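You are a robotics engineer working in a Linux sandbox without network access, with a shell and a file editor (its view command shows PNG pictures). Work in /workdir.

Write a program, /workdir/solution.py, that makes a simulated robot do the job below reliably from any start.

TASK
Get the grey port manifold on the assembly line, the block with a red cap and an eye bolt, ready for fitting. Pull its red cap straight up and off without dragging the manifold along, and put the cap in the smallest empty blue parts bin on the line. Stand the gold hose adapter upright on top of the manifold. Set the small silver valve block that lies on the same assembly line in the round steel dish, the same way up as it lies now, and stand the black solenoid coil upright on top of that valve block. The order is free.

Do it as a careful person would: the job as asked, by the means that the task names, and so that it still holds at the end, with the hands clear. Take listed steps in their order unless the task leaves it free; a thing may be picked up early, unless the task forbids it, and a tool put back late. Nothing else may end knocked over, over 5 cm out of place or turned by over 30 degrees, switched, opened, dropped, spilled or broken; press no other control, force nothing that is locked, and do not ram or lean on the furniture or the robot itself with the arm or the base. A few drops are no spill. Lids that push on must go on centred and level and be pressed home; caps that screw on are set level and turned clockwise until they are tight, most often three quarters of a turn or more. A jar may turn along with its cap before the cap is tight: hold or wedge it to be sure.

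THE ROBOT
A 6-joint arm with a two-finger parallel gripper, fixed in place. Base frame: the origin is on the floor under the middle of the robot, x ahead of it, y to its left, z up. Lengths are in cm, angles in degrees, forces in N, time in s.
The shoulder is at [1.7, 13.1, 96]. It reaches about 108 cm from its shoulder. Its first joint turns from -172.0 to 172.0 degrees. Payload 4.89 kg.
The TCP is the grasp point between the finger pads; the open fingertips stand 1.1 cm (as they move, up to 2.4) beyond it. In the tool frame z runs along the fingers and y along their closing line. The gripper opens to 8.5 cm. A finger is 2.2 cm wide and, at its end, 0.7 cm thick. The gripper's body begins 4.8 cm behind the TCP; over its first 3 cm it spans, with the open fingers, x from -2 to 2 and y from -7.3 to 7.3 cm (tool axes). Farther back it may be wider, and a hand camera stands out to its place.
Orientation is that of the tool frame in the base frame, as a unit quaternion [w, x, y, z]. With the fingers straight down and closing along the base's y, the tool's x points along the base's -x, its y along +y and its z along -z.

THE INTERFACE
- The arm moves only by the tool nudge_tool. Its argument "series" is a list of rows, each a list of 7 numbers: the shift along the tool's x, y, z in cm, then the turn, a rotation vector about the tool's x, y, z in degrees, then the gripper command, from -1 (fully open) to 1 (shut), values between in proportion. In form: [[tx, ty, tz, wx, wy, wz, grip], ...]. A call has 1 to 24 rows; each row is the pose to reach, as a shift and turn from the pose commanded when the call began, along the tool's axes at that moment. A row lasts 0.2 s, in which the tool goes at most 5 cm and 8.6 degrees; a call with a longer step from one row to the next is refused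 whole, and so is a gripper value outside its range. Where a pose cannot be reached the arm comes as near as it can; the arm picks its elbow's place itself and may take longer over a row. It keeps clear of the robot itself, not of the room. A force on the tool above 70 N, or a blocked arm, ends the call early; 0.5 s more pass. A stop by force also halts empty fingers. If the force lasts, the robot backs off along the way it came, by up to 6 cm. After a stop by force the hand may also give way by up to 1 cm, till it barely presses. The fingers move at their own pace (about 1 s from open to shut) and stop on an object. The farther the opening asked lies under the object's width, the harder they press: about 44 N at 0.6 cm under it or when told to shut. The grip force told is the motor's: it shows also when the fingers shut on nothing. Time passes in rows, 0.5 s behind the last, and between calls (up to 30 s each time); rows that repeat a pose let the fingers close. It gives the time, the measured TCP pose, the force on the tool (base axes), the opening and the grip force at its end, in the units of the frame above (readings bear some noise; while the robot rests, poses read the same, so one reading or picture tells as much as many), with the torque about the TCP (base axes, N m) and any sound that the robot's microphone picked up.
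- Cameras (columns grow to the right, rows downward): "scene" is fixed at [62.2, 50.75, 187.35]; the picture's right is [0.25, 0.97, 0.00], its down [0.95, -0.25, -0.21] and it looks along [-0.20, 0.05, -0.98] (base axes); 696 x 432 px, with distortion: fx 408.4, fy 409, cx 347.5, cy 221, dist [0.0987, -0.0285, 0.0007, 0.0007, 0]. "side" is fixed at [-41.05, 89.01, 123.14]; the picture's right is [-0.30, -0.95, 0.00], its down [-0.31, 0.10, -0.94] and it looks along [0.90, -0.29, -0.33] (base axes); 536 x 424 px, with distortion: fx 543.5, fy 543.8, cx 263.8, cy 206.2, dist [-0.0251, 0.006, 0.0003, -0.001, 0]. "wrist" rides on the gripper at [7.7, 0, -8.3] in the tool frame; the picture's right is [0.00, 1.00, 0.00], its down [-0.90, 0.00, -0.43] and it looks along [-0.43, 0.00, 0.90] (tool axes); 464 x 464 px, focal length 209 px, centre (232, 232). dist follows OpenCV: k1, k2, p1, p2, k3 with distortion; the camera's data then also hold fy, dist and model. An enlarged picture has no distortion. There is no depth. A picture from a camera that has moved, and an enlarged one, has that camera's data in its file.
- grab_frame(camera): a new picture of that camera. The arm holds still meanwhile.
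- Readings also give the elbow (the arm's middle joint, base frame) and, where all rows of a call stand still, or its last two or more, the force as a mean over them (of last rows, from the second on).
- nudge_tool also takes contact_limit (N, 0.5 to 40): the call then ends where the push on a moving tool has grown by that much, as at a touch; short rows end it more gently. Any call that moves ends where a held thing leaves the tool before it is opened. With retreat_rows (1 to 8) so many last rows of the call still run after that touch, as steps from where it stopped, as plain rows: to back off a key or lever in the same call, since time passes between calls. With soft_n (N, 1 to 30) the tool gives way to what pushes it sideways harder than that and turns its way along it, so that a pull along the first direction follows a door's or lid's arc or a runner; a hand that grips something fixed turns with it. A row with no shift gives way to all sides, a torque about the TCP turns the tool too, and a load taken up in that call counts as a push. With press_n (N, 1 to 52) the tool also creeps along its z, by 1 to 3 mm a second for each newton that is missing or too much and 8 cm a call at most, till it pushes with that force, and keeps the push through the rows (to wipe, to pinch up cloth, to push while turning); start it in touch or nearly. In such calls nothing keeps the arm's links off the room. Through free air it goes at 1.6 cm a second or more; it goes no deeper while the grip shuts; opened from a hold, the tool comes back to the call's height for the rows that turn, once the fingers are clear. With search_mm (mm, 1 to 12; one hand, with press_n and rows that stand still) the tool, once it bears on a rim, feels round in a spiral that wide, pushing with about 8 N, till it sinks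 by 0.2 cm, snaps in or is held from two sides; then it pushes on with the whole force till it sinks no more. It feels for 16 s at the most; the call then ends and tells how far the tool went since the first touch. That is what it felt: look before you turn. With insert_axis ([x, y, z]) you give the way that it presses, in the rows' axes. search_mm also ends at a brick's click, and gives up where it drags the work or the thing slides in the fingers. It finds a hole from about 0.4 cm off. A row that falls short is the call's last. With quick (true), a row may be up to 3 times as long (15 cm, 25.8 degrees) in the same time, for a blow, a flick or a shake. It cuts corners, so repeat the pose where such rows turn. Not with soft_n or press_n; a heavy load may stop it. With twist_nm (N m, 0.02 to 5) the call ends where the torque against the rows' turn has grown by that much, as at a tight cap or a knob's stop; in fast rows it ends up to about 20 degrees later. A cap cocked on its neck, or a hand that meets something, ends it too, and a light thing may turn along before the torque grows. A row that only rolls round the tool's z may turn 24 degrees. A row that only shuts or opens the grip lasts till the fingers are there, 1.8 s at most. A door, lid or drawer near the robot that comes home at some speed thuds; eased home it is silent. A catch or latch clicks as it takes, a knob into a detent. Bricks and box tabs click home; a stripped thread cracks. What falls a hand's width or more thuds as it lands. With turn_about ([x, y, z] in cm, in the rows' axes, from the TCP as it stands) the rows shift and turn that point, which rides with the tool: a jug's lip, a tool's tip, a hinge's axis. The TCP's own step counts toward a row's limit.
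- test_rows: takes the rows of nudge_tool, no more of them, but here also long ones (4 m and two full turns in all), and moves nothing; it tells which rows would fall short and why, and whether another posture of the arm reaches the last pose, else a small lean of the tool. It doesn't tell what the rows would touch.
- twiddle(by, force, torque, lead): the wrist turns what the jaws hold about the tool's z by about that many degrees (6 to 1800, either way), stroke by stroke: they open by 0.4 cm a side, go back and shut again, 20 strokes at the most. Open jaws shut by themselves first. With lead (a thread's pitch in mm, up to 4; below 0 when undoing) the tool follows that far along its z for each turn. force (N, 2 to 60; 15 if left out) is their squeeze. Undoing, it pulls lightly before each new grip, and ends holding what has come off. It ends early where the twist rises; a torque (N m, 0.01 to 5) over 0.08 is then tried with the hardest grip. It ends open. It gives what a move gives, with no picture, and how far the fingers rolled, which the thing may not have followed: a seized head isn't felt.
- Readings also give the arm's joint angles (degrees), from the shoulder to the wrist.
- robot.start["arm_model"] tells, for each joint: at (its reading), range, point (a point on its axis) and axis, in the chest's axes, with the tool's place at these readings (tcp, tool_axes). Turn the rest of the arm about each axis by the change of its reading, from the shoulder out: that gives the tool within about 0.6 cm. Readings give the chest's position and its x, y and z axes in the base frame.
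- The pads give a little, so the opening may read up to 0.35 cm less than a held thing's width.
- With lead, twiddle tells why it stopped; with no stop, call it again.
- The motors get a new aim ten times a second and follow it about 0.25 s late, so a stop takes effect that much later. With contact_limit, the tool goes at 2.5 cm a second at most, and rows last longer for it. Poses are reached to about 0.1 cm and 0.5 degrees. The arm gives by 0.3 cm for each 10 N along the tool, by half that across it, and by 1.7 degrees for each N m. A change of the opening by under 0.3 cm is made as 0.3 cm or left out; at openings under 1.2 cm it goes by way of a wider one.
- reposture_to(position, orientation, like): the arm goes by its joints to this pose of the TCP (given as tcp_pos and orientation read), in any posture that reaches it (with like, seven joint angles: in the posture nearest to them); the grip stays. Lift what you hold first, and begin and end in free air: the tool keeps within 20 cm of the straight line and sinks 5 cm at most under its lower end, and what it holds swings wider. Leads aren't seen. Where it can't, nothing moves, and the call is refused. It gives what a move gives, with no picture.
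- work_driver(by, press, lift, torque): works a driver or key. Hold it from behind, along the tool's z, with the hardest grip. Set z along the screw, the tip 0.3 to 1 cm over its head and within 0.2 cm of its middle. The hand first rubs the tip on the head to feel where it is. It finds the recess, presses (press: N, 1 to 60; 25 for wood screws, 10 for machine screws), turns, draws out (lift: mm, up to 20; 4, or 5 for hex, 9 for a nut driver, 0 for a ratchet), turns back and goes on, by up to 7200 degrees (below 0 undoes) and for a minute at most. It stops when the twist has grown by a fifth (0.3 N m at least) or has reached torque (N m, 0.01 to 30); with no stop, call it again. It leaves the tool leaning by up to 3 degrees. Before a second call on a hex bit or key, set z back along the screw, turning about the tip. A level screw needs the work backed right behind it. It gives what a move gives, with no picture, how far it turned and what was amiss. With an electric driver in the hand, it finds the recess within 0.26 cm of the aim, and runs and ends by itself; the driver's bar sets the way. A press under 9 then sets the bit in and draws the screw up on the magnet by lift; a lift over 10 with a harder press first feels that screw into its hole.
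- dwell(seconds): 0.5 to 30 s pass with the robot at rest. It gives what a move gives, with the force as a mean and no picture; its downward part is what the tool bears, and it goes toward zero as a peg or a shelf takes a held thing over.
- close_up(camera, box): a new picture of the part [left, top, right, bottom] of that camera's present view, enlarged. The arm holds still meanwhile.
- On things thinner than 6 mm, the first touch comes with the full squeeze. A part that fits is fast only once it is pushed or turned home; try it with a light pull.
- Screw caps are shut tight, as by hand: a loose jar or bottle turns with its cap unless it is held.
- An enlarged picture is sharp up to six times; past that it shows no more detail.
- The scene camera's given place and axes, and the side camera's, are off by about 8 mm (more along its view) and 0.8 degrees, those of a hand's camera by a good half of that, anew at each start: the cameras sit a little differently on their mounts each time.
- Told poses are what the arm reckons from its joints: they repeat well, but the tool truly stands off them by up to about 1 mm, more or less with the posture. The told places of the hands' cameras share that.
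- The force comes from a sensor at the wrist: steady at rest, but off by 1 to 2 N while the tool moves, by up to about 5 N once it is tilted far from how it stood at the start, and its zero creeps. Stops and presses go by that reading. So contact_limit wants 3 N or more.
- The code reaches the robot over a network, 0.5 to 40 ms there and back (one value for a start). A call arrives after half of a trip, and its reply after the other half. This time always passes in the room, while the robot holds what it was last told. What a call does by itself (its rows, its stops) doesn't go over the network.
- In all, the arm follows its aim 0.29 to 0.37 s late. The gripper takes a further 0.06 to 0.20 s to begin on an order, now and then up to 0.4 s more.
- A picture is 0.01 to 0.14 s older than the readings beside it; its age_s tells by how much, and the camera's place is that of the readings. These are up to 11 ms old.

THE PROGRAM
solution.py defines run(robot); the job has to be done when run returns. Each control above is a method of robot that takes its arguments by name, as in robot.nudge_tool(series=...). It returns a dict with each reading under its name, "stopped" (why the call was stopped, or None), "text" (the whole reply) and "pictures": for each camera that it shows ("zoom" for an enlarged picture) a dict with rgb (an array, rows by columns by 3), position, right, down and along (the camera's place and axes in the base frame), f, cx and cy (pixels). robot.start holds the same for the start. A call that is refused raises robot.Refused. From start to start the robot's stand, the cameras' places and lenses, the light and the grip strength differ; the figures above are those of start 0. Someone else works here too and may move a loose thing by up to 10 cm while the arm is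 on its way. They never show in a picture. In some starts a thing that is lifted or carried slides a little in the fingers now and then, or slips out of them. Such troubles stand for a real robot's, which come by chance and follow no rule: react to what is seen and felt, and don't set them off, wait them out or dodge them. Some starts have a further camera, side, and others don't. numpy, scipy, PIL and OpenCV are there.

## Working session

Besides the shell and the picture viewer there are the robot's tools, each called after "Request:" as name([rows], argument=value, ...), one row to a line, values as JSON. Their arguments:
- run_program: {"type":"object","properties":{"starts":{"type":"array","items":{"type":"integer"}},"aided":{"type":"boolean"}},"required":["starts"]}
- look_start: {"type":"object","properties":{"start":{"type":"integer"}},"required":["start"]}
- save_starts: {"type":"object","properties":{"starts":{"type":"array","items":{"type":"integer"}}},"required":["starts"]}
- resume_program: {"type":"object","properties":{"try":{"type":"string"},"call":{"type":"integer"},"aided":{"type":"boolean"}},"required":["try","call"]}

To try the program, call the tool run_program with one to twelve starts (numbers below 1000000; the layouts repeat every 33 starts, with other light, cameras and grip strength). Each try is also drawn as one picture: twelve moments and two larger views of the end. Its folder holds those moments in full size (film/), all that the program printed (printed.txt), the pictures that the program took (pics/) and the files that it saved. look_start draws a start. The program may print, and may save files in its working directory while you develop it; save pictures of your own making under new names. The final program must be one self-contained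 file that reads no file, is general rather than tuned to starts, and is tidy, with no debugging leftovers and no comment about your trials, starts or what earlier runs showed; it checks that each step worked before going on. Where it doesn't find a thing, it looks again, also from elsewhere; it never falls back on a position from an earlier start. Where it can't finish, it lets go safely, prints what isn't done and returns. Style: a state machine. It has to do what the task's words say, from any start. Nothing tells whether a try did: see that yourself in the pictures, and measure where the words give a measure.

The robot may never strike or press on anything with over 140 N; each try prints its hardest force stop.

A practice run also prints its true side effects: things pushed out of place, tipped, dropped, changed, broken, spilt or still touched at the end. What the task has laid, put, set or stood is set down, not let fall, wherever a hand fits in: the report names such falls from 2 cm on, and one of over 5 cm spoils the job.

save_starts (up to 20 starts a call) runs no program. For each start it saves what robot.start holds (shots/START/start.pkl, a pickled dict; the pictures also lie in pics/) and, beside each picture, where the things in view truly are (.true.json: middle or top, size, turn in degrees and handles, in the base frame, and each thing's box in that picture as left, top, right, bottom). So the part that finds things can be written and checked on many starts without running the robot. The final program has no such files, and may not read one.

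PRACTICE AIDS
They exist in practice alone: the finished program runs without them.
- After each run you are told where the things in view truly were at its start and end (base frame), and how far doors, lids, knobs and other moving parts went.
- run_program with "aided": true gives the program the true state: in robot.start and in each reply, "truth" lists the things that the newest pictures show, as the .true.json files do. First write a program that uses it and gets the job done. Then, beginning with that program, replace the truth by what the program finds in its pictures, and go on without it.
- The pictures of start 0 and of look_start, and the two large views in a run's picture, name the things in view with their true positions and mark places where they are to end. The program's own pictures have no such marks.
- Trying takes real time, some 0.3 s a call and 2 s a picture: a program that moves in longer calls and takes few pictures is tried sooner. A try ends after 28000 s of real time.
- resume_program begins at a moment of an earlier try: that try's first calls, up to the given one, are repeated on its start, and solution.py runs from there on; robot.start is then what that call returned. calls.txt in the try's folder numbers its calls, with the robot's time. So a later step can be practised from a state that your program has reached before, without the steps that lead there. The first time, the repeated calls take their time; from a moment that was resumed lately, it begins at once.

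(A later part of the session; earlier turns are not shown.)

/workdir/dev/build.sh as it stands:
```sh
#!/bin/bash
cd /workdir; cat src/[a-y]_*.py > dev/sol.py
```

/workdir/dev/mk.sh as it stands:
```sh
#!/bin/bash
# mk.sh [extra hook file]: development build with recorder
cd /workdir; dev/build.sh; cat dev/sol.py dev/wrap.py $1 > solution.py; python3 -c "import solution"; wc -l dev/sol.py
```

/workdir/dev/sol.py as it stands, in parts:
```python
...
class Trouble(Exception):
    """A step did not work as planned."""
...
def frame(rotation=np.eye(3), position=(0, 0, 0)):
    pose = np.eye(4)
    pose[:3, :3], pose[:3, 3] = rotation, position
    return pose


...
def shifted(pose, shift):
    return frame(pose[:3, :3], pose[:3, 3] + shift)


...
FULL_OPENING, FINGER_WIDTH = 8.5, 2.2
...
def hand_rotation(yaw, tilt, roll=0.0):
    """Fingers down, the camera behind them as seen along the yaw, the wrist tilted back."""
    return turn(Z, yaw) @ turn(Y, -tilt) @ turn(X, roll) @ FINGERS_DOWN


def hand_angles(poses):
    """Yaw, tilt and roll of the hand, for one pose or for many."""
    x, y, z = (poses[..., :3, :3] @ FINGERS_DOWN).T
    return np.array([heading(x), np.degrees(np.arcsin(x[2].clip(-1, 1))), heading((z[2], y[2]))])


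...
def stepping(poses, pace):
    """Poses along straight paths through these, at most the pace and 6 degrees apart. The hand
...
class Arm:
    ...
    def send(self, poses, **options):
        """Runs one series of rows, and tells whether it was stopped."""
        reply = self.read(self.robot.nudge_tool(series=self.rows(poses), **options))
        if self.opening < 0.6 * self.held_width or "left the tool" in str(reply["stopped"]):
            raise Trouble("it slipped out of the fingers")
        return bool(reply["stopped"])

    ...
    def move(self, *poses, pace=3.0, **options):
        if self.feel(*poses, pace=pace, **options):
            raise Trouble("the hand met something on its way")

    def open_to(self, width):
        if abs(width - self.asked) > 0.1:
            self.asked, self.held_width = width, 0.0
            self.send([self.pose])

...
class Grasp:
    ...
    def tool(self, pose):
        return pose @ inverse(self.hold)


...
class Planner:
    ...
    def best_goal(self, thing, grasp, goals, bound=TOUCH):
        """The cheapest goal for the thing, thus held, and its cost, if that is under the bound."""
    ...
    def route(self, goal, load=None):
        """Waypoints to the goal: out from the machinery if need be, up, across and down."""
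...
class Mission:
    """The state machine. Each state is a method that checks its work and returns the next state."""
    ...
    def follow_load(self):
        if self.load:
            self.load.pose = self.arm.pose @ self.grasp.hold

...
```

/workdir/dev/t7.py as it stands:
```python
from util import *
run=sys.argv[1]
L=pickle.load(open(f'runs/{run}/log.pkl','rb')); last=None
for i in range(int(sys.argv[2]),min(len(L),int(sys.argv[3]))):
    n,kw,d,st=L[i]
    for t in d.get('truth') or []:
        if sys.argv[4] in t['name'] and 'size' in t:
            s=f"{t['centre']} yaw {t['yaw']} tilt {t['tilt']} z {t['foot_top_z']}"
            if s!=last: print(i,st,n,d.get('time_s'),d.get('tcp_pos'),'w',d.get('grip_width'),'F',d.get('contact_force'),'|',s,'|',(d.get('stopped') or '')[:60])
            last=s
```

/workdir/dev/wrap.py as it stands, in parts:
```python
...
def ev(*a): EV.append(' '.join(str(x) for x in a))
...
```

```bash
cd /workdir && export PYTHONPATH=/workdir/dev:$PYTHONPATH && cat dev/ev.py; for s in 1 11 12 15; do echo == $s; python3 dev/t7.py 016_start$s 0 400 'valve block' | cut -c1-190; done; grep -n "slipped" -B6 -A3 runs/016_start12/events.txt | cut -c1-170
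```

```text
# ev.py run-prefix : compact summary of the runs
import sys,glob,re
for d in sorted(glob.glob(f'/workdir/runs/{sys.argv[1]}_start*'),key=lambda d:int(d.split('start')[1])):
    L=open(d+'/events.txt').read().split('\n'); o=[]; state=''; mins={}
    for l in L:
        m=re.match(r'\[(\d+)\] t=\S+ cpu=\d+ (\w+)',l)
        if m: state=m[2]
        if l.startswith(('  line','  bin')): o.append(re.sub(r' spots.*','',re.sub(r'\s+',' ',l))[:60])
        if l.startswith('  !!') or 'Traceback' in l: o.append('\n    '+state+l[:110])
        if 'stop:' in l and 'as much as' not in l: o.append('\n    '+state+l[:150])
        if l.startswith('end'): o.append(l)
        m=re.match(r'\s+fit\[(\d+)\] (.*) v1 s (\S+) sh (\S+)',l)
        if m and state in('locate','approach'):
            k=m[2].split()[-1]; mins[k]=min(mins.get(k,(9,0)),(float(m[3]),int(m[1])))
    print(d.split('/')[-1],'|'.join(o)); print('     min',' '.join(f'{k}:{v[0]}@{v[1]}' for k,v in mins.items()))
== 1
0  start 0.0 [40.26, -28.69, 113.15] w 8.53 F [0.0, 0.0, 0.0] | [79.3, -31.4, 80.5] yaw 20.0 tilt 0 z [78.0, 83.0] | 
223 lift nudge_tool 178.0 [79.09, -31.5, 84.21] w 5.0 F [1.0, -1.7, -8.0] | [79.3, -31.4, 82.2] yaw 20.0 tilt 0 z [79.6, 84.7] | 
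224 carry test_rows None None w None F None | [79.3, -31.4, 82.1] yaw 20.0 tilt 0 z [79.6, 84.7] | 
230 carry nudge_tool 182.0 [55.45, -33.12, 88.86] w 5.0 F [1.0, -2.0, -7.7] | [55.7, -33.1, 86.8] yaw 15.0 tilt 0 z [84.3, 89.3] | 
233 set_down nudge_tool 183.0 [55.52, -33.26, 88.8] w 5.0 F [1.2, -1.7, -8.0] | [55.7, -33.2, 86.7] yaw 15.0 tilt 0 z [84.2, 89.3] | 
234 set_down nudge_tool 185.9 [55.44, -33.16, 83.98] w 5.0 F [1.4, -1.5, -7.4] | [55.7, -33.1, 81.9] yaw 15.0 tilt 0 z [79.4, 84.5] | stopped in row 12: the force on the tool changed by as m
235 release nudge_tool 187.2 [55.49, -33.19, 84.01] w 6.89 F [0.7, -1.8, 2.7] | [55.7, -33.1, 81.9] yaw 15.0 tilt 0 z [79.4, 84.4] | 
== 11
0  start 0.0 [43.82, -34.97, 114.93] w 8.5 F [0.0, 0.0, 0.0] | [79.3, -21.4, 80.5] yaw 20.0 tilt 0 z [78.0, 83.0] | 
214 lift nudge_tool 183.7 [79.04, -21.52, 84.28] w 5.0 F [1.1, -1.6, -10.0] | [79.3, -21.4, 82.1] yaw 20.0 tilt 0 z [79.6, 84.6] | 
220 carry nudge_tool 187.8 [55.49, -23.07, 89.0] w 5.0 F [1.3, -1.7, -10.1] | [55.8, -23.0, 86.8] yaw 15.0 tilt 0 z [84.3, 89.4] | 
223 set_down nudge_tool 188.8 [55.56, -23.26, 88.97] w 5.0 F [1.1, -1.5, -10.0] | [55.8, -23.2, 86.8] yaw 14.0 tilt 0 z [84.3, 89.3] | 
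224 set_down nudge_tool 191.8 [55.45, -23.18, 84.05] w 5.0 F [1.2, -1.9, -7.6] | [55.7, -23.1, 81.9] yaw 15.0 tilt 0 z [79.4, 84.4] | stopped in row 12: the force on the tool changed by as m
== 12
0  start 0.0 [15.99, 58.07, 109.71] w 8.52 F [0.0, 0.0, 0.0] | [74.8, 44.5, 80.5] yaw 65.0 tilt 0 z [78.0, 83.0] | 
208 grip nudge_tool 180.6 [74.6, 44.25, 82.64] w 5.0 F [0.0, 0.2, -0.1] | [74.7, 44.5, 80.5] yaw 65.0 tilt 0 z [78.0, 83.0] | 
209 lift nudge_tool 182.8 [74.56, 44.32, 84.23] w 5.0 F [1.1, -1.4, -12.7] | [74.7, 44.6, 82.1] yaw 65.0 tilt 0 z [79.6, 84.6] | 
210 lift nudge_tool 183.7 [74.66, 44.17, 84.38] w 5.0 F [0.9, -1.3, -12.5] | [74.8, 44.4, 82.2] yaw 65.0 tilt 0 z [79.7, 84.7] | 
217 carry nudge_tool 186.5 [66.84, 35.96, 88.98] w 0.56 F [1.3, -1.0, -1.9] | [69.7, 41.2, 81.2] yaw 54.0 tilt 9 z [78.0, 84.3] | stopped in row 10: the held thing left the tool; the command
243 grip nudge_tool 223.3 [69.68, 41.1, 82.2] w 5.0 F [3.0, -1.4, -0.8] | [69.7, 41.3, 81.2] yaw 54.0 tilt 9 z [78.0, 84.3] | 
244 lift nudge_tool 225.4 [69.66, 41.1, 83.84] w 5.0 F [0.5, -0.9, -12.2] | [69.7, 41.3, 82.8] yaw 54.0 tilt 9 z [79.6, 85.9] | 
249 carry nudge_tool 228.9 [58.99, 26.46, 87.98] w 5.0 F [0.7, -1.2, -12.0] | [59.2, 26.6, 86.4] yaw 45.0 tilt 2 z [83.8, 89.0] | 
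252 set_down nudge_tool 230.0 [59.16, 26.63, 87.96] w 5.0 F [0.2, -1.0, -11.9] | [59.3, 26.8, 86.4] yaw 45.0 tilt 0 z [83.9, 88.9] | 
253 set_down nudge_tool 233.0 [59.14, 26.65, 83.47] w 5.0 F [0.0, -1.7, -9.9] | [59.3, 26.8, 81.9] yaw 45.0 tilt 0 z [79.4, 84.4] | stopped in row 12: the force on the tool changed by as muc
== 15
0  start 0.0 [27.88, 45.07, 108.74] w 8.5 F [0.0, 0.0, 0.0] | [74.8, 44.5, 80.5] yaw 65.0 tilt 0 z [78.0, 83.0] | 
208 grip nudge_tool 174.2 [74.64, 44.01, 82.28] w 4.99 F [0.6, -2.2, 1.2] | [74.8, 44.4, 80.5] yaw 65.0 tilt 0 z [78.0, 83.0] | 
209 lift nudge_tool 176.3 [74.67, 44.03, 84.02] w 4.99 F [0.8, -0.2, -9.9] | [74.9, 44.4, 82.2] yaw 65.0 tilt 0 z [79.7, 84.7] | 
216 carry nudge_tool 180.3 [59.27, 26.33, 88.61] w 4.99 F [1.0, 0.3, -9.4] | [59.5, 26.7, 86.8] yaw 60.0 tilt 0 z [84.3, 89.3] | 
219 set_down nudge_tool 181.3 [58.95, 26.44, 88.69] w 4.99 F [1.1, -0.2, -9.8] | [59.2, 26.8, 86.9] yaw 60.0 tilt 1 z [84.3, 89.5] | 
220 set_down nudge_tool 184.4 [59.02, 26.42, 83.81] w 4.99 F [0.6, -1.1, -8.2] | [59.2, 26.8, 82.0] yaw 60.0 tilt 1 z [79.4, 84.6] | stopped in row 13: the force on the tool changed by as mu
221 release nudge_tool 185.7 [59.02, 26.42, 83.82] w 6.83 F [1.0, -0.1, 1.4] | [59.2, 26.7, 81.9] yaw 60.0 tilt 0 z [79.4, 84.4] | 
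127-    fit[205] valve block v1 s 0.96 sh 1.00 ev 123 at [74.75 44.6  77.9 ] yaw 65 tilt 0 err [-0.05  0.1  -0.1 ] dyaw 0 ttilt 0
128-    fit[207] valve block v1 s 0.94 sh 1.00 ev 54 at [74.73 44.41 77.97] yaw 65 tilt 0 err [-0.07 -0.09 -0.03] dyaw -0 ttilt 0
129-[207] t=178.1 cpu=29 grip valve block tcp [74.58 44.28 82.63] ang [65. 50.  0.] w 7.8 F [ 0.6 -1.2 -1.4]
130-[208] t=180.6 cpu=29 lift valve block tcp [74.6  44.25 82.64] ang [65. 50.  0.] w 5.0 F [ 0.   0.2 -0.1]
131-[210] t=183.7 cpu=29 carry valve block tcp [74.66 44.17 84.38] ang [65. 50.  0.] w 5.0 F [  0.9  -1.3 -12.5]
132-  [217] stop: stopped in row 10: the held thing left the tool; the commanded pose is tcp [66.84, 35.96, 88.98] F [1.3, -1.0, -1.9]
133:  !! Trouble('it slipped out of the fingers')
134-[217] t=186.5 cpu=29 recover valve block tcp [66.84 35.96 88.98] ang [64. 50. -1.] w 0.56 F [ 1.3 -1.  -1.9]
135-[219] t=193.8 cpu=29 locate valve block tcp [63.34 29.06 95.32] ang [64. 50. -1.] w 0.0 F [ 1.2 -1.2 -2. ]
136-    fit[224] steel dish v1 s 1.00 sh 1.00 ev 123 at [59.27 26.69 77.9 ] yaw -0 tilt 0 err [-0.13 -0.21 -0.12] dyaw -45 ttilt 0
```

```bash
cd /workdir && export PYTHONPATH=/workdir/dev:$PYTHONPATH && cat > dev/hook_drop.py <<'E'

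# ======== development: drop things on purpose
_carry = Mission.carry
def carry(self):
    import zlib
    if 'rng' not in CUR:
        CUR['rng'] = np.random.default_rng(zlib.crc32(str(self.arm.robot.start['tcp_pos']).encode()) + SEED); CUR['dropped'] = set()
    rng, name, arm = CUR['rng'], self.load.model.name, self.arm
    if name in CUR['dropped'] or name not in DROP or rng.random() > PROB:
        CUR['dropped'].add(name); return _carry(self)
    CUR['dropped'].add(name)
    self.follow_load()
    goal, _ = self.planner.best_goal(self.load, self.grasp, self.goals)
    way = self.planner.route(shifted(self.grasp.tool(goal), 2 * Z), self.load)
    steps = stepping([arm.pose, *way[:-1]], 2.0)
    k = int(rng.integers(max(2, len(steps) // 4), max(3, int(len(steps) * FRAC))))
    arm.send(steps[:k]); upright = arm.pose
    if TILT and name != 'valve block':
        y, t, r = hand_angles(arm.pose); dt = rng.choice([-1, 1]) * rng.uniform(*TILT)
        arm.move(frame(hand_rotation(y, t + dt, r), arm.pose[:3, 3]))
    arm.open_to(FULL_OPENING); arm.move(shifted(upright, 3 * Z)); arm.open_to(0)
    ev(f'  dropped {name} at step {k}/{len(steps)}')
    raise Trouble('dropped on purpose')
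Mission.carry = carry
E
cat > dev/h1.py <<'E'
SEED=1; DROP=('solenoid coil','hose adapter'); PROB=1.0; FRAC=0.5; TILT=(35,50)
E
cat dev/hook_drop.py dev/h1.py > dev/h.py; dev/mk.sh dev/h.py
```

```text
1500 dev/sol.py
```

Request:
run_program(starts=[0,1,2,3], aided=true)

```text
start 0: the program ran to its end; ended at 871 s after 637 calls; force stops 0; side effects: test adapter tipped; new coil tipped; new coil on the floor; new coil was dropped, not set down; test adapter was dropped, not set down; picture: runs/017_start0/film.png
truly, at the start (base frame, cm): port manifold middle [33.2, 61.5, 80.8], turned 45.0 degrees; port cap middle [35.4, 63.6, 84.7], turned 45.0 degrees; parts bin middle [29.0, 86.2, 81.0], turned 45.0 degrees; hose adapter middle [39.6, 46.7, 79.9], turned 45.0 degrees; valve block middle [74.8, 44.5, 80.5], turned 65.0 degrees; steel parts dish middle [59.4, 26.9, 80.1], turned 45.0 degrees; new solenoid coil middle [49.2, 39.9, 80.6], turned 45.0 degrees; assembly line stop button middle [25.1, 33.6, 76.5], slid to 0.0 (shut 0.0, open 1.0); ring spanner middle [66.7, 41.9, 78.5], turned 115.0 degrees; lifting eye bolt middle [30.9, 59.2, 85.6], turned 45.0 degrees
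truly, at the end (base frame, cm): port manifold middle [33.2, 61.5, 80.8], turned 45.0 degrees; port cap middle [28.9, 86.3, 79.4], turned 61.0 degrees; parts bin middle [29.0, 86.3, 81.0], turned 45.0 degrees; hose adapter middle [47.9, 44.7, 79.3], turned -52.0 degrees; valve block middle [59.2, 26.7, 81.9], turned 60.0 degrees; steel parts dish middle [59.4, 26.9, 80.1], turned 45.0 degrees; new solenoid coil middle [-10.2, 39.4, 2.2], turned -173.0 degrees; ring spanner middle [66.7, 41.9, 78.5], turned 115.0 degrees; ball bearing middle [60.6, 55.8, 78.9], turned 45.0 degrees
truly, parts that move: assembly line stop button slides from 0 (shut) to 10 (open) mm: 0 at the start, 0 to 0 on the way, 0 at the end
Setback in CARRY: dropped on purpose.
Setback in LOCATE: there is no way to take the hose adapter.
Setback in LOCATE: there is no way to take the hose adapter.
Setback in LOCATE: there is no way to take the hose adapter.
Setback in LOCATE: there is no way to take the hose adapter.
Setback in LOCATE: there is no way to take the hose adapter.
Setback in LOCATE: there is no way to take the hose adapter.
Setback in LOCATE: there is no way to take the hose adapter.
Setback in LOCATE: there is no way to take the hose adapter.
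Setback in LOCATE: there is no way to take the hose adapter.
Setback in APPROACH: the hand met something on its way.
Setback in CARRY: dropped on purpose.
Setback in LOCATE: the solenoid coil is not to be found.
Setback in LOCATE: the solenoid coil is not to be found.
Setback in LOCATE: the solenoid coil is not to be found.
Setback in LOCATE: the solenoid coil is not to be found.
Setback in LOCATE: the solenoid coil is not to be found.
Setback in LOCATE: the solenoid coil is not to be found.
Setback in LOCATE: the solenoid coil is not to be found.
Setback in LOCATE: the solenoid coil is not to be found.
Not done: the adapter onto the manifold; the coil onto the valve block.

start 1: the program ran to its end; ended at 592 s after 563 calls; force stops 0; side effects: test adapter tipped; test adapter was dropped, not set down; picture: runs/017_start1/film.png
truly, at the start (base frame, cm): port manifold middle [62.0, 10.0, 80.8], turned 0.0 degrees; port cap middle [65.0, 10.0, 84.7], turned 0.0 degrees; parts bin middle [76.5, 30.5, 81.0], turned 0.0 degrees; hose adapter middle [56.0, -5.0, 79.9], turned 0.0 degrees; valve block middle [79.3, -31.4, 80.5], turned 20.0 degrees; steel parts dish middle [56.0, -33.0, 80.1], turned 0.0 degrees; new solenoid coil middle [58.0, -16.6, 80.6], turned 0.0 degrees; assembly line stop button middle [36.5, -4.0, 76.5], slid to 0.0 (shut 0.0, open 1.0)
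truly, at the end (base frame, cm): port manifold middle [62.0, 10.0, 80.8], turned 0.0 degrees; port cap middle [76.5, 30.3, 79.4], turned -14.0 degrees; parts bin middle [76.5, 30.5, 81.0], turned 0.0 degrees; hose adapter middle [49.0, 0.3, 78.3], turned 33.0 degrees; valve block middle [56.0, -33.0, 81.9], turned 15.0 degrees; steel parts dish middle [56.0, -33.0, 80.1], turned 0.0 degrees; new solenoid coil middle [56.5, -32.9, 87.0], turned 105.0 degrees; ring spanner middle [71.8, -27.5, 78.5], turned 70.0 degrees
truly, parts that move: assembly line stop button slides from 0 (shut) to 10 (open) mm: 0 at the start, 0 to 0 on the way, 0 at the end
Setback in CARRY: dropped on purpose.
Setback in APPROACH: the hose adapter is no longer where it was.
Setback in APPROACH: the hose adapter is no longer where it was.
Setback in APPROACH: the hose adapter is no longer where it was.
Setback in APPROACH: the hose adapter is no longer where it was.
Setback in APPROACH: the hose adapter is no longer where it was.
Setback in APPROACH: the hose adapter is no longer where it was.
Setback in APPROACH: the hose adapter is no longer where it was.
Setback in APPROACH: the hose adapter is no longer where it was.
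Setback in CARRY: dropped on purpose.
Setback in RELEASE: the arm did not reach its pose.
Setback in RECOVER: the arm did not reach its pose.
Setback in RECOVER: the arm did not reach its pose.
Setback in RECOVER: the arm did not reach its pose.
Setback in RECOVER: the arm did not reach its pose.
Setback in RECOVER: the arm did not reach its pose.
Setback in RECOVER: the arm did not reach its pose.
Setback in RECOVER: the arm did not reach its pose.
Setback in RECOVER: the arm did not reach its pose.
Setback in RECOVER: the arm did not reach its pose.
Setback in RECOVER: the arm did not reach its pose.
Setback in RECOVER: the arm did not reach its pose.
Setback in RECOVER: the arm did not reach its pose.
Setback in FINISH: row 1 steps farther than a row can; nothing moved.
Not done: the adapter onto the manifold; the coil onto the valve block.

start 2: the program ran to its end; ended at 347 s after 359 calls; force stops 0; side effects: none; picture: runs/017_start2/film.png
truly, at the start (base frame, cm): port manifold middle [62.0, 20.0, 80.8], turned 0.0 degrees; port cap middle [65.0, 20.0, 84.7], turned 0.0 degrees; parts bin middle [76.5, 40.5, 81.0], turned 0.0 degrees; hose adapter middle [56.0, 5.0, 79.9], turned 0.0 degrees; valve block middle [79.3, -21.4, 80.5], turned 20.0 degrees; steel parts dish middle [56.0, -23.0, 80.1], turned 0.0 degrees; new solenoid coil middle [58.0, -6.6, 80.6], turned 0.0 degrees; lifting eye bolt middle [58.7, 20.0, 85.6], turned 0.0 degrees; assembly line stop button middle [36.5, 6.0, 76.5], slid to 0.0 (shut 0.0, open 1.0); ball bearing middle [77.3, -3.4, 78.9], turned 0.0 degrees; ring spanner middle [71.8, -17.5, 78.5], turned 70.0 degrees
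truly, at the end (base frame, cm): port manifold middle [62.0, 20.0, 80.8], turned 0.0 degrees; port cap middle [76.4, 40.5, 79.4], turned -29.0 degrees; parts bin middle [76.5, 40.5, 81.0], turned 0.0 degrees; hose adapter middle [64.3, 20.0, 85.5], turned 1.0 degrees; valve block middle [55.9, -23.0, 81.9], turned 15.0 degrees; steel parts dish middle [56.0, -23.0, 80.1], turned 0.0 degrees; new solenoid coil middle [56.4, -22.7, 87.0], turned 105.0 degrees; ring spanner middle [71.8, -17.5, 78.5], turned 70.0 degrees
truly, parts that move: assembly line stop button slides from 0 (shut) to 10 (open) mm: 0 at the start, 0 to 0 on the way, 0 at the end
Setback in CARRY: dropped on purpose.
Setback in CARRY: dropped on purpose.
All done.

start 3: the program ran to its end; ended at 618 s after 555 calls; force stops 0; side effects: test adapter tipped; test adapter on the floor; test adapter was dropped, not set down; picture: runs/017_start3/film.png
truly, at the start (base frame, cm): port manifold middle [33.2, 61.5, 80.8], turned 45.0 degrees; port cap middle [35.4, 63.6, 84.7], turned 45.0 degrees; parts bin middle [29.0, 86.2, 81.0], turned 45.0 degrees; hose adapter middle [39.6, 46.7, 79.9], turned 45.0 degrees; valve block middle [74.8, 44.5, 80.5], turned 65.0 degrees; steel parts dish middle [59.4, 26.9, 80.1], turned 45.0 degrees; new solenoid coil middle [49.2, 39.9, 80.6], turned 45.0 degrees
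truly, at the end (base frame, cm): port manifold middle [33.2, 61.5, 80.8], turned 45.0 degrees; port cap middle [29.0, 86.2, 79.4], turned 19.0 degrees; parts bin middle [29.0, 86.3, 81.0], turned 45.0 degrees; hose adapter middle [2.8, -114.6, 1.3], turned -138.0 degrees; valve block middle [59.5, 26.8, 81.9], turned 59.0 degrees; steel parts dish middle [59.4, 26.9, 80.1], turned 45.0 degrees; new solenoid coil middle [59.9, 27.4, 87.0], turned 149.0 degrees; ring spanner middle [66.7, 41.9, 78.5], turned 115.0 degrees
truly, parts that move: assembly line stop button slides from 0 (shut) to 10 (open) mm: 0 at the start, 0 to 0 on the way, 0 at the end
Setback in CARRY: dropped on purpose.
Setback in APPROACH: the hose adapter is no longer where it was.
Setback in APPROACH: the hose adapter is no longer where it was.
Setback in APPROACH: the hand met something on its way.
Setback in APPROACH: the hose adapter is no longer where it was.
Setback in APPROACH: the hose adapter is no longer where it was.
Setback in GRIP: the fingers did not close on the hose adapter.
Setback in LOCATE: the hose adapter is not to be found.
Setback in LOCATE: the hose adapter is not to be found.
Setback in CARRY: dropped on purpose.
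Not done: the adapter onto the manifold.
```

```bash
cd /workdir && export PYTHONPATH=/workdir/dev:$PYTHONPATH && for s in 0 1 2 3; do echo == $s; grep -n "dropped " runs/017_start$s/events.txt | grep -v Trouble; python3 dev/t7.py 017_start$s 0 700 'hose adapter' | cut -c1-170 | tail -n +2| head -14; done
```

```text
== 0
107:  dropped hose adapter at step 4/13
229:  dropped solenoid coil at step 4/17
178 lift nudge_tool 146.9 [39.48, 46.69, 83.35] w 2.09 F [-0.5, -0.2, -2.2] | [39.5, 46.7, 81.6] yaw 45.0 tilt 0 z [79.7, 83.5] | 
182 carry nudge_tool 148.6 [39.45, 46.67, 90.68] w 2.09 F [-0.4, -0.2, -1.8] | [39.5, 46.7, 88.9] yaw 51.0 tilt 0 z [87.0, 90.8] | 
183 carry nudge_tool 150.7 [39.5, 46.62, 90.76] w 2.09 F [2.0, 0.8, -0.4] | [38.8, 45.9, 89.3] yaw 53.0 tilt 37 z [86.7, 91.8] | 
184 carry nudge_tool 152.6 [39.49, 46.62, 90.75] w 8.53 F [2.1, 0.6, 0.7] | [47.4, 44.4, 79.3] yaw -52.0 tilt 96 z [77.0, 81.5] | 
338 approach nudge_tool 310.9 [48.97, 39.63, 81.55] w 8.53 F [-2.4, -1.2, -1.6] | [47.9, 44.7, 79.3] yaw -52.0 tilt 96 z [77.0, 81.5] | stopped in row 10: the force on th
== 1
85:  dropped hose adapter at step 3/13
326:  dropped solenoid coil at step 5/13
193 lift nudge_tool 151.2 [55.84, -5.0, 83.38] w 2.08 F [0.1, -0.5, -0.9] | [56.0, -5.0, 81.6] yaw 0.0 tilt 0 z [79.7, 83.5] | 
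197 carry nudge_tool 152.5 [55.83, -4.96, 88.92] w 2.08 F [0.1, -1.0, -0.7] | [56.0, -5.0, 87.1] yaw 0.0 tilt 0 z [85.2, 89.0] | 
198 carry nudge_tool 154.5 [55.89, -5.0, 88.94] w 2.08 F [0.9, -2.0, 0.8] | [57.1, -5.0, 87.6] yaw 0.0 tilt 39 z [85.2, 90.1] | 
199 carry nudge_tool 156.3 [55.9, -5.0, 88.94] w 8.53 F [0.9, -1.8, 1.7] | [49.0, 0.3, 78.3] yaw 33.0 tilt 96 z [76.0, 80.5] | 
== 2
106:  dropped hose adapter at step 5/13
188:  dropped solenoid coil at step 3/13
175 lift nudge_tool 146.5 [55.83, 5.0, 83.37] w 2.07 F [-0.7, -0.7, -0.6] | [55.9, 5.0, 81.5] yaw 0.0 tilt 0 z [79.6, 83.4] | 
179 carry nudge_tool 148.3 [56.79, 6.69, 90.83] w 2.07 F [-1.3, -1.1, 0.0] | [56.9, 6.7, 89.0] yaw 0.0 tilt 0 z [87.1, 90.9] | 
180 carry nudge_tool 150.4 [56.84, 6.66, 90.88] w 2.07 F [0.8, -3.3, -1.2] | [58.2, 6.7, 89.6] yaw 0.0 tilt 42 z [87.1, 92.0] | 
181 carry nudge_tool 152.2 [56.88, 6.65, 90.86] w 8.51 F [0.7, -3.4, -0.2] | [60.2, 6.4, 79.9] yaw 7.0 tilt 0 z [78.0, 81.8] | 
210 grip nudge_tool 190.6 [60.04, 6.33, 81.77] w 2.07 F [-0.9, -1.1, 0.5] | [60.1, 6.4, 79.9] yaw 7.0 tilt 0 z [78.0, 81.8] | 
211 lift nudge_tool 192.6 [60.01, 6.34, 83.43] w 2.07 F [-0.3, -0.8, -0.6] | [60.1, 6.4, 81.6] yaw 7.0 tilt 0 z [79.7, 83.5] | 
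214 carry nudge_tool 195.6 [64.21, 20.01, 89.33] w 2.07 F [-1.5, -0.7, -1.0] | [64.3, 20.0, 87.5] yaw 1.0 tilt 1 z [85.5, 89.4] | 
215 carry nudge_tool 196.5 [64.19, 20.01, 89.28] w 2.07 F [-1.3, -0.7, -1.1] | [64.3, 20.0, 87.4] yaw 0.0 tilt 0 z [85.5, 89.3] | 
219 set_down nudge_tool 199.2 [64.22, 19.97, 87.38] w 2.07 F [-0.7, -0.7, 0.8] | [64.3, 20.0, 85.5] yaw 1.0 tilt 0 z [83.6, 87.4] | stopped in row 6: the force on the too
== 3
111:  dropped hose adapter at step 5/13
548:  dropped solenoid coil at step 3/13
177 grip nudge_tool 149.3 [39.56, 46.55, 81.76] w 2.08 F [0.1, -0.1, 0.1] | [39.7, 46.6, 79.9] yaw 45.0 tilt 0 z [78.0, 81.8] | 
178 lift nudge_tool 151.4 [39.56, 46.55, 83.44] w 2.08 F [-0.1, 0.1, -1.1] | [39.7, 46.6, 81.6] yaw 45.0 tilt 0 z [79.7, 83.5] | 
182 carry nudge_tool 153.1 [39.04, 48.44, 90.89] w 2.08 F [-0.2, -0.4, -0.8] | [39.2, 48.5, 89.0] yaw 45.0 tilt 0 z [87.1, 90.9] | 
183 carry nudge_tool 155.3 [39.12, 48.49, 90.94] w 2.08 F [-1.3, 1.0, -1.6] | [38.4, 47.6, 89.4] yaw 45.0 tilt 42 z [87.0, 91.9] | 
184 carry nudge_tool 157.2 [39.09, 48.51, 90.92] w 8.52 F [-1.4, 0.7, -0.1] | [32.6, 45.1, 78.9] yaw -168.0 tilt 123 z [76.3, 81.6] | 
343 grip nudge_tool 361.7 [32.5, 43.39, 80.98] w 0.0 F [1.9, 0.6, 3.6] | [26.2, 23.7, 17.3] yaw -76.0 tilt 35 z [14.8, 19.9] | 
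344 recover dwell 364.2 [32.5, 43.39, 80.98] w 0.0 F [2.2, 0.9, 3.7] | [2.8, -114.4, 1.3] yaw -135.0 tilt 95 z [-0.9, 3.5] | 
345 recover nudge_tool 368.9 [32.02, 35.69, 87.37] w 0.0 F [1.2, -0.6, -0.4] | [2.8, -114.6, 1.3] yaw -138.0 tilt 96 z [-1.0, 3.5] | 
```

```bash
cd /workdir && export PYTHONPATH=/workdir/dev:$PYTHONPATH && for s in 0 1 2 3; do echo == $s; python3 dev/t7.py 017_start$s 0 700 'new solenoid' | cut -c1-170 | tail -n +2| head -20; done
```

```text
== 0
361 grip nudge_tool 340.4 [48.76, 40.4, 81.06] w 4.4 F [-0.3, 0.4, -0.3] | [49.3, 39.9, 80.6] yaw 45.0 tilt 0 z [78.0, 83.2] | 
362 lift nudge_tool 342.6 [48.82, 40.4, 82.8] w 4.4 F [-0.3, -0.1, -4.3] | [49.3, 39.9, 82.3] yaw 45.0 tilt 0 z [79.7, 84.9] | 
365 carry nudge_tool 344.2 [48.73, 40.37, 89.54] w 4.4 F [-0.5, 0.1, -4.2] | [49.2, 39.8, 89.1] yaw 45.0 tilt 0 z [86.5, 91.7] | 
366 carry nudge_tool 346.7 [48.81, 40.39, 89.52] w 4.4 F [0.1, -0.3, -1.0] | [48.9, 40.3, 88.7] yaw 45.0 tilt 50 z [84.8, 92.5] | 
367 carry nudge_tool 348.2 [48.81, 40.41, 89.51] w 8.53 F [0.2, -0.3, 2.3] | [-1.7, 21.8, 8.0] yaw 109.0 tilt 95 z [4.4, 11.6] | 
368 carry nudge_tool 350.8 [48.7, 40.35, 92.59] w 8.53 F [-0.3, 0.4, -1.0] | [-10.2, 39.4, 2.2] yaw -173.0 tilt 90 z [0.0, 4.4] | 
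== 1
451 grip nudge_tool 464.7 [57.91, -16.7, 80.99] w 5.61 F [-0.9, -0.4, 1.8] | [58.0, -16.7, 80.6] yaw 0.0 tilt 0 z [78.0, 83.2] | 
452 lift nudge_tool 466.7 [57.9, -16.69, 82.68] w 5.61 F [0.4, -0.6, -2.9] | [58.0, -16.7, 82.3] yaw 0.0 tilt 0 z [79.7, 84.9] | 
455 carry nudge_tool 468.4 [57.71, -18.65, 89.41] w 5.61 F [-0.1, -0.4, -2.8] | [57.8, -18.6, 89.0] yaw 1.0 tilt 0 z [86.4, 91.6] | 
456 carry nudge_tool 471.0 [57.71, -18.63, 89.4] w 5.61 F [1.2, 0.9, -4.2] | [57.4, -18.6, 89.1] yaw 2.0 tilt 49 z [85.7, 92.5] | 
457 carry nudge_tool 472.6 [57.71, -18.63, 89.39] w 8.53 F [0.6, 0.2, -0.9] | [61.4, -14.7, 80.2] yaw 109.0 tilt 90 z [78.0, 82.4] | 
485 grip nudge_tool 511.8 [61.51, -14.65, 80.68] w 5.65 F [0.1, 0.5, -0.1] | [61.4, -14.7, 80.2] yaw 108.0 tilt 90 z [78.0, 82.4] | 
486 lift nudge_tool 513.8 [61.49, -14.6, 82.41] w 5.65 F [0.2, -0.4, -4.3] | [61.4, -14.7, 81.9] yaw -35.0 tilt 90 z [79.7, 84.1] | 
487 carry test_rows None None w None F None | [61.4, -14.7, 81.9] yaw -37.0 tilt 90 z [79.7, 84.1] | 
488 carry test_rows None None w None F None | [61.4, -14.7, 81.9] yaw -45.0 tilt 90 z [79.7, 84.1] | 
489 carry nudge_tool 519.4 [56.84, -32.53, 89.03] w 5.65 F [-0.1, 0.1, 0.2] | [56.7, -32.1, 88.9] yaw 101.0 tilt 4 z [86.1, 91.7] | 
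490 carry nudge_tool 520.2 [56.57, -33.39, 89.11] w 5.65 F [-0.2, 0.6, -1.3] | [56.4, -32.9, 89.0] yaw 105.0 tilt 1 z [86.3, 91.7] | 
493 set_down nudge_tool 521.1 [56.73, -33.41, 89.12] w 5.65 F [0.5, 0.1, -0.9] | [56.6, -32.9, 89.0] yaw 105.0 tilt 1 z [86.3, 91.7] | 
494 set_down nudge_tool 523.0 [56.65, -33.37, 87.11] w 5.61 F [0.5, 0.1, -0.2] | [56.5, -32.9, 87.0] yaw 104.0 tilt 0 z [84.4, 89.7] | stopped in row 6: the force on the 
495 release nudge_tool 524.2 [56.64, -33.36, 87.12] w 7.48 F [0.1, 0.0, 2.9] | [56.5, -32.9, 87.0] yaw 105.0 tilt 0 z [84.4, 89.6] | 
== 2
290 lift nudge_tool 264.0 [57.84, -6.65, 82.67] w 5.6 F [-0.7, -0.4, -2.6] | [58.0, -6.6, 82.3] yaw 0.0 tilt 0 z [79.7, 84.9] | 
293 carry nudge_tool 265.4 [57.88, -6.68, 87.68] w 5.6 F [-1.1, -0.7, -3.0] | [58.0, -6.7, 87.3] yaw 0.0 tilt 0 z [84.7, 89.9] | 
294 carry nudge_tool 267.6 [57.87, -6.7, 87.67] w 5.6 F [-1.0, 1.2, -1.9] | [57.7, -6.7, 87.3] yaw 0.0 tilt 45 z [83.9, 90.7] | 
295 carry nudge_tool 269.1 [57.87, -6.7, 87.66] w 8.51 F [-0.5, 1.3, 1.1] | [61.3, -4.0, 80.2] yaw 116.0 tilt 90 z [78.0, 82.4] | 
324 grip nudge_tool 308.9 [61.45, -3.92, 80.69] w 5.6 F [-0.6, 0.4, 1.9] | [61.3, -3.9, 80.2] yaw 102.0 tilt 90 z [78.0, 82.4] | 
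325 lift nudge_tool 311.0 [61.45, -3.91, 82.39] w 5.6 F [-0.4, 0.4, -1.2] | [61.3, -3.9, 81.9] yaw 123.0 tilt 90 z [79.7, 84.1] | 
326 carry test_rows None None w None F None | [61.3, -3.9, 81.9] yaw 119.0 tilt 90 z [79.7, 84.1] | 
328 carry nudge_tool 316.6 [56.81, -22.35, 89.1] w 5.6 F [4.2, 3.7, -4.7] | [56.7, -21.8, 88.9] yaw 102.0 tilt 4 z [86.2, 91.7] | 
329 carry nudge_tool 317.4 [56.45, -23.24, 89.13] w 5.6 F [3.9, 4.2, -4.5] | [56.3, -22.7, 89.0] yaw 105.0 tilt 0 z [86.4, 91.6] | 
333 set_down nudge_tool 320.3 [56.48, -23.26, 87.13] w 5.6 F [3.7, 4.0, -3.9] | [56.4, -22.7, 87.0] yaw 105.0 tilt 0 z [84.4, 89.6] | stopped in row 7: the force on the t
== 3
488 grip nudge_tool 530.5 [49.26, 39.83, 81.06] w 5.59 F [0.1, 0.8, -0.1] | [49.3, 39.8, 80.6] yaw 46.0 tilt 0 z [78.0, 83.2] | 
489 lift nudge_tool 532.6 [49.23, 39.83, 82.79] w 5.59 F [0.1, -0.3, -3.3] | [49.3, 39.8, 82.3] yaw 46.0 tilt 0 z [79.7, 84.9] | 
492 carry nudge_tool 533.9 [49.28, 39.86, 87.73] w 5.59 F [-0.3, 0.1, -3.5] | [49.4, 39.8, 87.3] yaw 46.0 tilt 0 z [84.7, 89.9] | 
493 carry nudge_tool 536.2 [49.27, 39.78, 87.77] w 5.59 F [-1.1, 0.8, -3.7] | [49.1, 39.5, 87.4] yaw 46.0 tilt 44 z [84.0, 90.8] | 
494 carry nudge_tool 537.4 [49.27, 39.77, 87.77] w 8.52 F [-1.2, 0.8, -0.8] | [50.0, 43.1, 80.2] yaw 141.0 tilt 90 z [78.0, 82.4] | 
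523 grip nudge_tool 579.2 [50.1, 43.18, 80.76] w 5.59 F [-0.5, 1.0, -0.2] | [50.1, 43.0, 80.2] yaw 81.0 tilt 90 z [78.0, 82.4] | 
524 lift nudge_tool 581.2 [50.07, 43.24, 82.38] w 5.59 F [-0.4, 0.2, -3.8] | [50.0, 43.1, 81.8] yaw -86.0 tilt 90 z [79.6, 84.0] | 
526 carry test_rows None None w None F None | [50.0, 43.1, 81.8] yaw -85.0 tilt 90 z [79.6, 84.0] | 
527 carry test_rows None None w None F None | [50.0, 43.1, 81.8] yaw -82.0 tilt 90 z [79.6, 84.0] | 
528 carry nudge_tool 586.8 [58.37, 29.82, 90.79] w 5.59 F [-0.1, -0.6, -3.7] | [58.1, 30.1, 90.5] yaw 131.0 tilt 16 z [87.3, 93.6] | 
529 carry nudge_tool 588.3 [60.06, 27.14, 90.68] w 5.59 F [-0.1, -0.3, -3.9] | [59.7, 27.3, 90.5] yaw 149.0 tilt 0 z [87.9, 93.1] | 
532 set_down nudge_tool 589.2 [60.21, 27.08, 90.69] w 5.59 F [0.1, 0.2, -3.9] | [59.8, 27.3, 90.5] yaw 149.0 tilt 1 z [87.8, 93.1] | 
533 set_down nudge_tool 591.7 [60.26, 27.17, 87.24] w 5.59 F [-0.2, -0.4, -4.2] | [59.8, 27.4, 87.1] yaw 149.0 tilt 0 z [84.4, 89.7] | stopped in row 10: the force on the
534 release nudge_tool 593.0 [60.26, 27.17, 87.25] w 7.44 F [0.3, -0.1, -1.1] | [59.9, 27.4, 87.0] yaw 149.0 tilt 0 z [84.4, 89.6] | 
```

```bash
cd /workdir && export PYTHONPATH=/workdir/dev:$PYTHONPATH && sed -n '107,140p' runs/017_start0/events.txt | cut -c1-170; echo; sed -n '85,125p' runs/017_start1/events.txt | cut -c1-170
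```

```text
  dropped hose adapter at step 4/13
  !! Trouble('dropped on purpose')
[186] t=156.8 cpu=30 recover hose adapter tcp [39.5 46.7 93.7] ang [45.  5. -0.] w 0.0 F [-0.7  0.  -0.8]
[188] t=164.1 cpu=30 locate hose adapter tcp [ 38.82  46.1  103.62] ang [45.  5. -0.] w 0.0 F [-0.4  0.2 -1.3]
    fit[193] manifold v1 s 0.95 sh 1.00 ev 96 at [33.14 61.58 77.9 ] yaw 45 tilt 0 err [-0.06  0.08 -0.1 ] dyaw -0 ttilt 0
    fit[201] hose adapter v2 s 0.88 sh 0.99 ev 113 at [45.61 43.53 79.18] yaw 117 tilt 95 err [-0.1  -0.02 -0.3 ] dyaw 169 ttilt 96
    fit[201] hose adapter v2 s 0.82 sh 0.99 ev 95 at [45.61 43.52 79.37] yaw 117 tilt 98 err [-0.1  -0.04 -0.21] dyaw 169 ttilt 96
    fit[201] hose adapter v2 s 0.49 sh 1.00 ev -3 at [46.59 44.07 77.67] yaw 33 tilt 8 err [-0.58 -0.21  0.25] dyaw 85 ttilt 96
    fit[201] hose adapter v2 s 0.47 sh 1.00 ev -9 at [46.64 44.04 77.9 ] yaw 50 tilt 0 err [-0.76 -0.36  0.5 ] dyaw 102 ttilt 96
    fit[201] hose adapter v2 s 0.51 sh 1.00 ev 5 at [46.64 43.96 78.03] yaw -10 tilt 5 err [-0.72 -0.29  0.63] dyaw 42 ttilt 96
    fit[201] hose adapter v2 s 0.48 sh 1.00 ev -7 at [46.67 44.03 77.9 ] yaw -10 tilt 0 err [-0.73 -0.37  0.5 ] dyaw 42 ttilt 96
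    fit[201] hose adapter v2 s 0.48 sh 1.00 ev -4 at [46.11 43.33 82.17] yaw 43 tilt 178 err [-1.22 -1.1   0.97] dyaw 95 ttilt 96
    fit[201] hose adapter v2 s 0.42 sh 1.00 ev -20 at [46.28 43.51 81.7 ] yaw 46 tilt 180 err [-1.12 -0.89  0.5 ] dyaw 98 ttilt 96
    fit[201] hose adapter v2 s 0.41 sh 0.70 ev -18 at [47.57 42.05 80.02] yaw -152 tilt 113 err [-0.82 -0.91 -0.02] dyaw -100 ttilt 96
    fit[201] hose adapter v2 s 0.40 sh 0.63 ev -19 at [47.5  41.83 79.63] yaw -155 tilt 104 err [-0.87 -1.   -0.12] dyaw -103 ttilt 96
    fit[201] hose adapter v2 s 0.51 sh 1.00 ev 2 at [46.16 43.39 82.08] yaw -14 tilt 176 err [-1.13 -1.05  0.88] dyaw 38 ttilt 96
    fit[201] hose adapter v2 s 0.42 sh 1.00 ev -21 at [46.29 43.51 81.7 ] yaw -14 tilt 180 err [-1.11 -0.89  0.5 ] dyaw 38 ttilt 96
    fit[201] hose adapter v2 s 0.52 sh 0.99 ev 4 at [46.37 43.38 80.87] yaw 4 tilt 163 err [-1.02 -0.46 -0.25] dyaw 56 ttilt 96
    fit[201] hose adapter v2 s 0.43 sh 1.00 ev -19 at [46.29 43.5  81.7 ] yaw -14 tilt 180 err [-1.11 -0.9   0.5 ] dyaw 38 ttilt 96
    fit[201] hose adapter v2 s 0.49 sh 1.00 ev -3 at [46.67 44.15 77.34] yaw 31 tilt 10 err [-0.42 -0.12 -0.09] dyaw 83 ttilt 96
    fit[201] hose adapter v2 s 0.46 sh 1.00 ev -14 at [46.61 44.02 77.9 ] yaw 48 tilt 0 err [-0.79 -0.38  0.5 ] dyaw 100 ttilt 96
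    fit[201] hose adapter v2 s 0.51 sh 1.00 ev 3 at [46.7  44.   77.78] yaw -10 tilt 7 err [-0.56 -0.24  0.36] dyaw 42 ttilt 96
    fit[201] hose adapter v2 s 0.47 sh 1.00 ev -10 at [46.68 44.04 77.9 ] yaw -10 tilt 0 err [-0.72 -0.36  0.5 ] dyaw 42 ttilt 96
    fit[201] hose adapter v2 s 0.46 sh 1.00 ev -10 at [46.23 43.35 81.9 ] yaw 45 tilt 177 err [-1.08 -1.05  0.7 ] dyaw 97 ttilt 96
    fit[201] hose adapter v2 s 0.43 sh 1.00 ev -20 at [46.28 43.51 81.7 ] yaw 46 tilt 180 err [-1.12 -0.89  0.5 ] dyaw 98 ttilt 96
    fit[201] hose adapter v2 s 0.88 sh 0.99 ev 113 at [45.61 43.53 79.18] yaw 117 tilt 95 err [-0.1  -0.02 -0.3 ] dyaw 169 ttilt 96
    fit[201] hose adapter v2 s 0.82 sh 0.99 ev 95 at [45.61 43.52 79.37] yaw 117 tilt 98 err [-0.1  -0.04 -0.21] dyaw 169 ttilt 96
    fit[201] hose adapter v2 s 0.46 sh 0.92 ev -11 at [48.89 44.51 78.66] yaw -89 tilt 96 err [-0.4   0.04 -0.85] dyaw -37 ttilt 96
    fit[201] hose adapter v2 s 0.45 sh 0.87 ev -15 at [48.86 44.11 79.37] yaw -93 tilt 98 err [-0.42 -0.2  -0.21] dyaw -41 ttilt 96
  !! Trouble('there is no way to take the hose adapter')
[201] t=174.4 cpu=34 recover hose adapter tcp [ 40.26  43.35 101.93] ang [100.   5.   0.] w 8.53 F [-0.2 -0.3 -0.8]
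[202] t=180.2 cpu=34 locate hose adapter tcp [ 40.28  43.36 101.91] ang [100.   5.   0.] w 8.53 F [-0.3 -0.3 -0.6]
    fit[207] manifold v1 s 0.96 sh 1.00 ev 98 at [33.14 61.57 77.9 ] yaw 45 tilt 0 err [-0.06  0.07 -0.1 ] dyaw -0 ttilt 0
    fit[211] hose adapter v1 s 0.95 sh 1.00 ev 68 at [45.67 43.61 79.37] yaw 117 tilt 98 err [-0.06  0.08 -0.21] dyaw 169 ttilt 96

  dropped hose adapter at step 3/13
  !! Trouble('dropped on purpose')
[203] t=161.8 cpu=28 recover hose adapter tcp [55.85 -4.98 91.93] ang [ 0.  5. -0.] w 0.0 F [ 0.7 -0.5  0.8]
[205] t=168.9 cpu=28 locate hose adapter tcp [ 55.    -4.91 101.98] ang [ 0.  5. -0.] w 0.0 F [-0.1 -0.9  0.2]
    fit[210] manifold v1 s 0.93 sh 1.00 ev 92 at [61.97  9.94 77.98] yaw -0 tilt 0 err [-0.03 -0.06 -0.02] dyaw -0 ttilt 0
    fit[219] hose adapter v2 s 0.72 sh 1.00 ev 73 at [48.24  2.07 78.25] yaw 23 tilt 95 err [-0.01  0.03 -0.22] dyaw -10 ttilt 96
    fit[219] hose adapter v2 s 0.51 sh 1.00 ev 2 at [48.16  1.57 79.45] yaw 25 tilt 98 err [-0.04 -0.44  0.87] dyaw -8 ttilt 96
    fit[219] hose adapter v2 s 0.73 sh 1.00 ev 78 at [48.28  2.02 78.26] yaw 26 tilt 93 err [-0.   -0.04 -0.12] dyaw -7 ttilt 96
    fit[219] hose adapter v2 s 0.52 sh 1.00 ev 5 at [48.18  1.57 79.44] yaw 38 tilt 98 err [-0.04 -0.44  0.88] dyaw 5 ttilt 96
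    fit[219] hose adapter v2 s 0.42 sh 1.00 ev -27 at [49.61 -0.41 78.57] yaw 5 tilt 17 err [ 0.09 -0.51  2.08] dyaw -28 ttilt 96
    fit[219] hose adapter v2 s 0.33 sh 1.00 ev -56 at [49.46 -0.07 77.98] yaw -10 tilt 0 err [ 0.46 -0.37  1.58] dyaw -43 ttilt 96
    fit[219] hose adapter v2 s 0.55 sh 1.00 ev 14 at [48.74 -1.17 78.86] yaw 173 tilt 103 err [-0.11  0.38  0.14] dyaw 140 ttilt 96
    fit[219] hose adapter v2 s 0.35 sh 1.00 ev -45 at [48.76 -1.45 79.45] yaw 178 tilt 98 err [-0.17  0.13  0.87] dyaw 145 ttilt 96
    fit[219] hose adapter v2 s 0.39 sh 1.00 ev -36 at [49.53 -0.14 78.26] yaw 46 tilt 14 err [ 0.08 -0.33  1.8 ] dyaw 13 ttilt 96
    fit[219] hose adapter v2 s 0.37 sh 1.00 ev -45 at [49.46 -0.09 77.98] yaw 50 tilt 0 err [ 0.46 -0.39  1.58] dyaw 17 ttilt 96
    fit[219] hose adapter v2 s 0.60 sh 1.00 ev 27 at [48.57  0.16 81.13] yaw 42 tilt 157 err [ 0.07 -0.7   1.08] dyaw 9 ttilt 96
    fit[219] hose adapter v2 s 0.38 sh 1.00 ev -29 at [48.97 -0.47 81.78] yaw 23 tilt 180 err [-0.03 -0.77  1.58] dyaw -10 ttilt 96
    fit[219] hose adapter v2 s 0.40 sh 1.00 ev -36 at [49.37 -0.2  78.54] yaw 44 tilt 13 err [-0.03 -0.41  2.09] dyaw 11 ttilt 96
    fit[219] hose adapter v2 s 0.32 sh 1.00 ev -56 at [49.37 -0.16 77.98] yaw 39 tilt 0 err [ 0.37 -0.46  1.58] dyaw 6 ttilt 96
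    fit[219] hose adapter v2 s 0.72 sh 1.00 ev 74 at [48.24  2.07 78.25] yaw 23 tilt 95 err [-0.01  0.03 -0.22] dyaw -10 ttilt 96
    fit[219] hose adapter v2 s 0.51 sh 1.00 ev 3 at [48.16  1.57 79.45] yaw 25 tilt 98 err [-0.04 -0.43  0.87] dyaw -8 ttilt 96
    fit[219] hose adapter v2 s 0.48 sh 1.00 ev -5 at [48.83 -0.23 81.48] yaw 65 tilt 166 err [ 0.15 -0.86  1.33] dyaw 32 ttilt 96
    fit[219] hose adapter v2 s 0.43 sh 1.00 ev -16 at [48.96 -0.46 81.78] yaw 83 tilt 180 err [-0.04 -0.76  1.58] dyaw 50 ttilt 96
    fit[219] hose adapter v2 s 0.40 sh 1.00 ev -33 at [49.55 -0.11 78.08] yaw -12 tilt 15 err [ 0.09 -0.26  1.62] dyaw -45 ttilt 96
    fit[219] hose adapter v2 s 0.32 sh 1.00 ev -58 at [49.42 -0.09 77.98] yaw -18 tilt 0 err [ 0.42 -0.39  1.58] dyaw -51 ttilt 96
    fit[219] hose adapter v2 s 0.62 sh 1.00 ev 32 at [48.65  0.25 80.98] yaw 21 tilt 157 err [ 0.11 -0.65  0.93] dyaw -12 ttilt 96
    fit[219] hose adapter v2 s 0.37 sh 1.00 ev -31 at [48.97 -0.47 81.78] yaw 24 tilt 180 err [-0.03 -0.77  1.58] dyaw -9 ttilt 96
    fit[219] hose adapter v2 s 0.49 sh 1.00 ev -3 at [48.85 -1.1  78.67] yaw 173 tilt 102 err [-0.07  0.46 -0.02] dyaw 140 ttilt 96
    fit[219] hose adapter v2 s 0.41 sh 1.00 ev -28 at [48.94 -1.45 79.7 ] yaw 175 tilt 104 err [-0.1   0.09  0.95] dyaw 142 ttilt 96
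    fit[223] hose adapter v2 s 0.50 sh 1.00 ev -1 at [49.47 -0.29 78.06] yaw 29 tilt 13 err [ 0.18 -0.26  1.61] dyaw -4 ttilt 96
    fit[223] hose adapter v2 s 0.39 sh 1.00 ev -34 at [48.64  0.32 77.98] yaw 47 tilt 0 err [-0.36  0.02  1.58] dyaw 14 ttilt 96
    fit[223] hose adapter v2 s 0.78 sh 1.00 ev 96 at [48.24  2.   78.4 ] yaw 23 tilt 95 err [-0.03 -0.05 -0.05] dyaw -10 ttilt 96
    fit[223] hose adapter v2 s 0.48 sh 1.00 ev -5 at [48.31  1.9  79.45] yaw 20 tilt 98 err [-0.06 -0.17  0.87] dyaw -13 ttilt 96
    fit[223] hose adapter v2 s 0.33 sh 1.00 ev -40 at [49.02 -1.13 83.13] yaw 70 tilt 170 err [ 0.25 -1.64  2.96] dyaw 37 ttilt 96
    fit[223] hose adapter v2 s 0.33 sh 1.00 ev -39 at [49.16 -0.48 81.78] yaw 67 tilt 180 err [ 0.16 -0.78  1.58] dyaw 34 ttilt 96
    fit[223] hose adapter v2 s 0.40 sh 1.00 ev -30 at [48.84 -0.51 78.39] yaw 6 tilt 12 err [-0.14 -0.4   1.94] dyaw -27 ttilt 96
    fit[223] hose adapter v2 s 0.41 sh 1.00 ev -27 at [48.65  0.31 77.98] yaw -14 tilt 0 err [-0.35  0.01  1.58] dyaw -47 ttilt 96
    fit[223] hose adapter v2 s 0.49 sh 1.00 ev -3 at [48.65  0.08 81.18] yaw 6 tilt 159 err [ 0.1  -0.73  1.1 ] dyaw -27 ttilt 96
    fit[223] hose adapter v2 s 0.32 sh 1.00 ev -40 at [48.88 -0.46 81.78] yaw 18 tilt 180 err [-0.12 -0.76  1.58] dyaw -15 ttilt 96
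    fit[223] hose adapter v2 s 0.52 sh 1.00 ev 5 at [48.95 -1.2  78.48] yaw 178 tilt 95 err [-0.06  0.39  0.01] dyaw 145 ttilt 96
    fit[223] hose adapter v2 s 0.46 sh 1.00 ev -12 at [48.9 -1.5 79.7] yaw 173 tilt 104 err [-0.1   0.05  0.95] dyaw 140 ttilt 96
```

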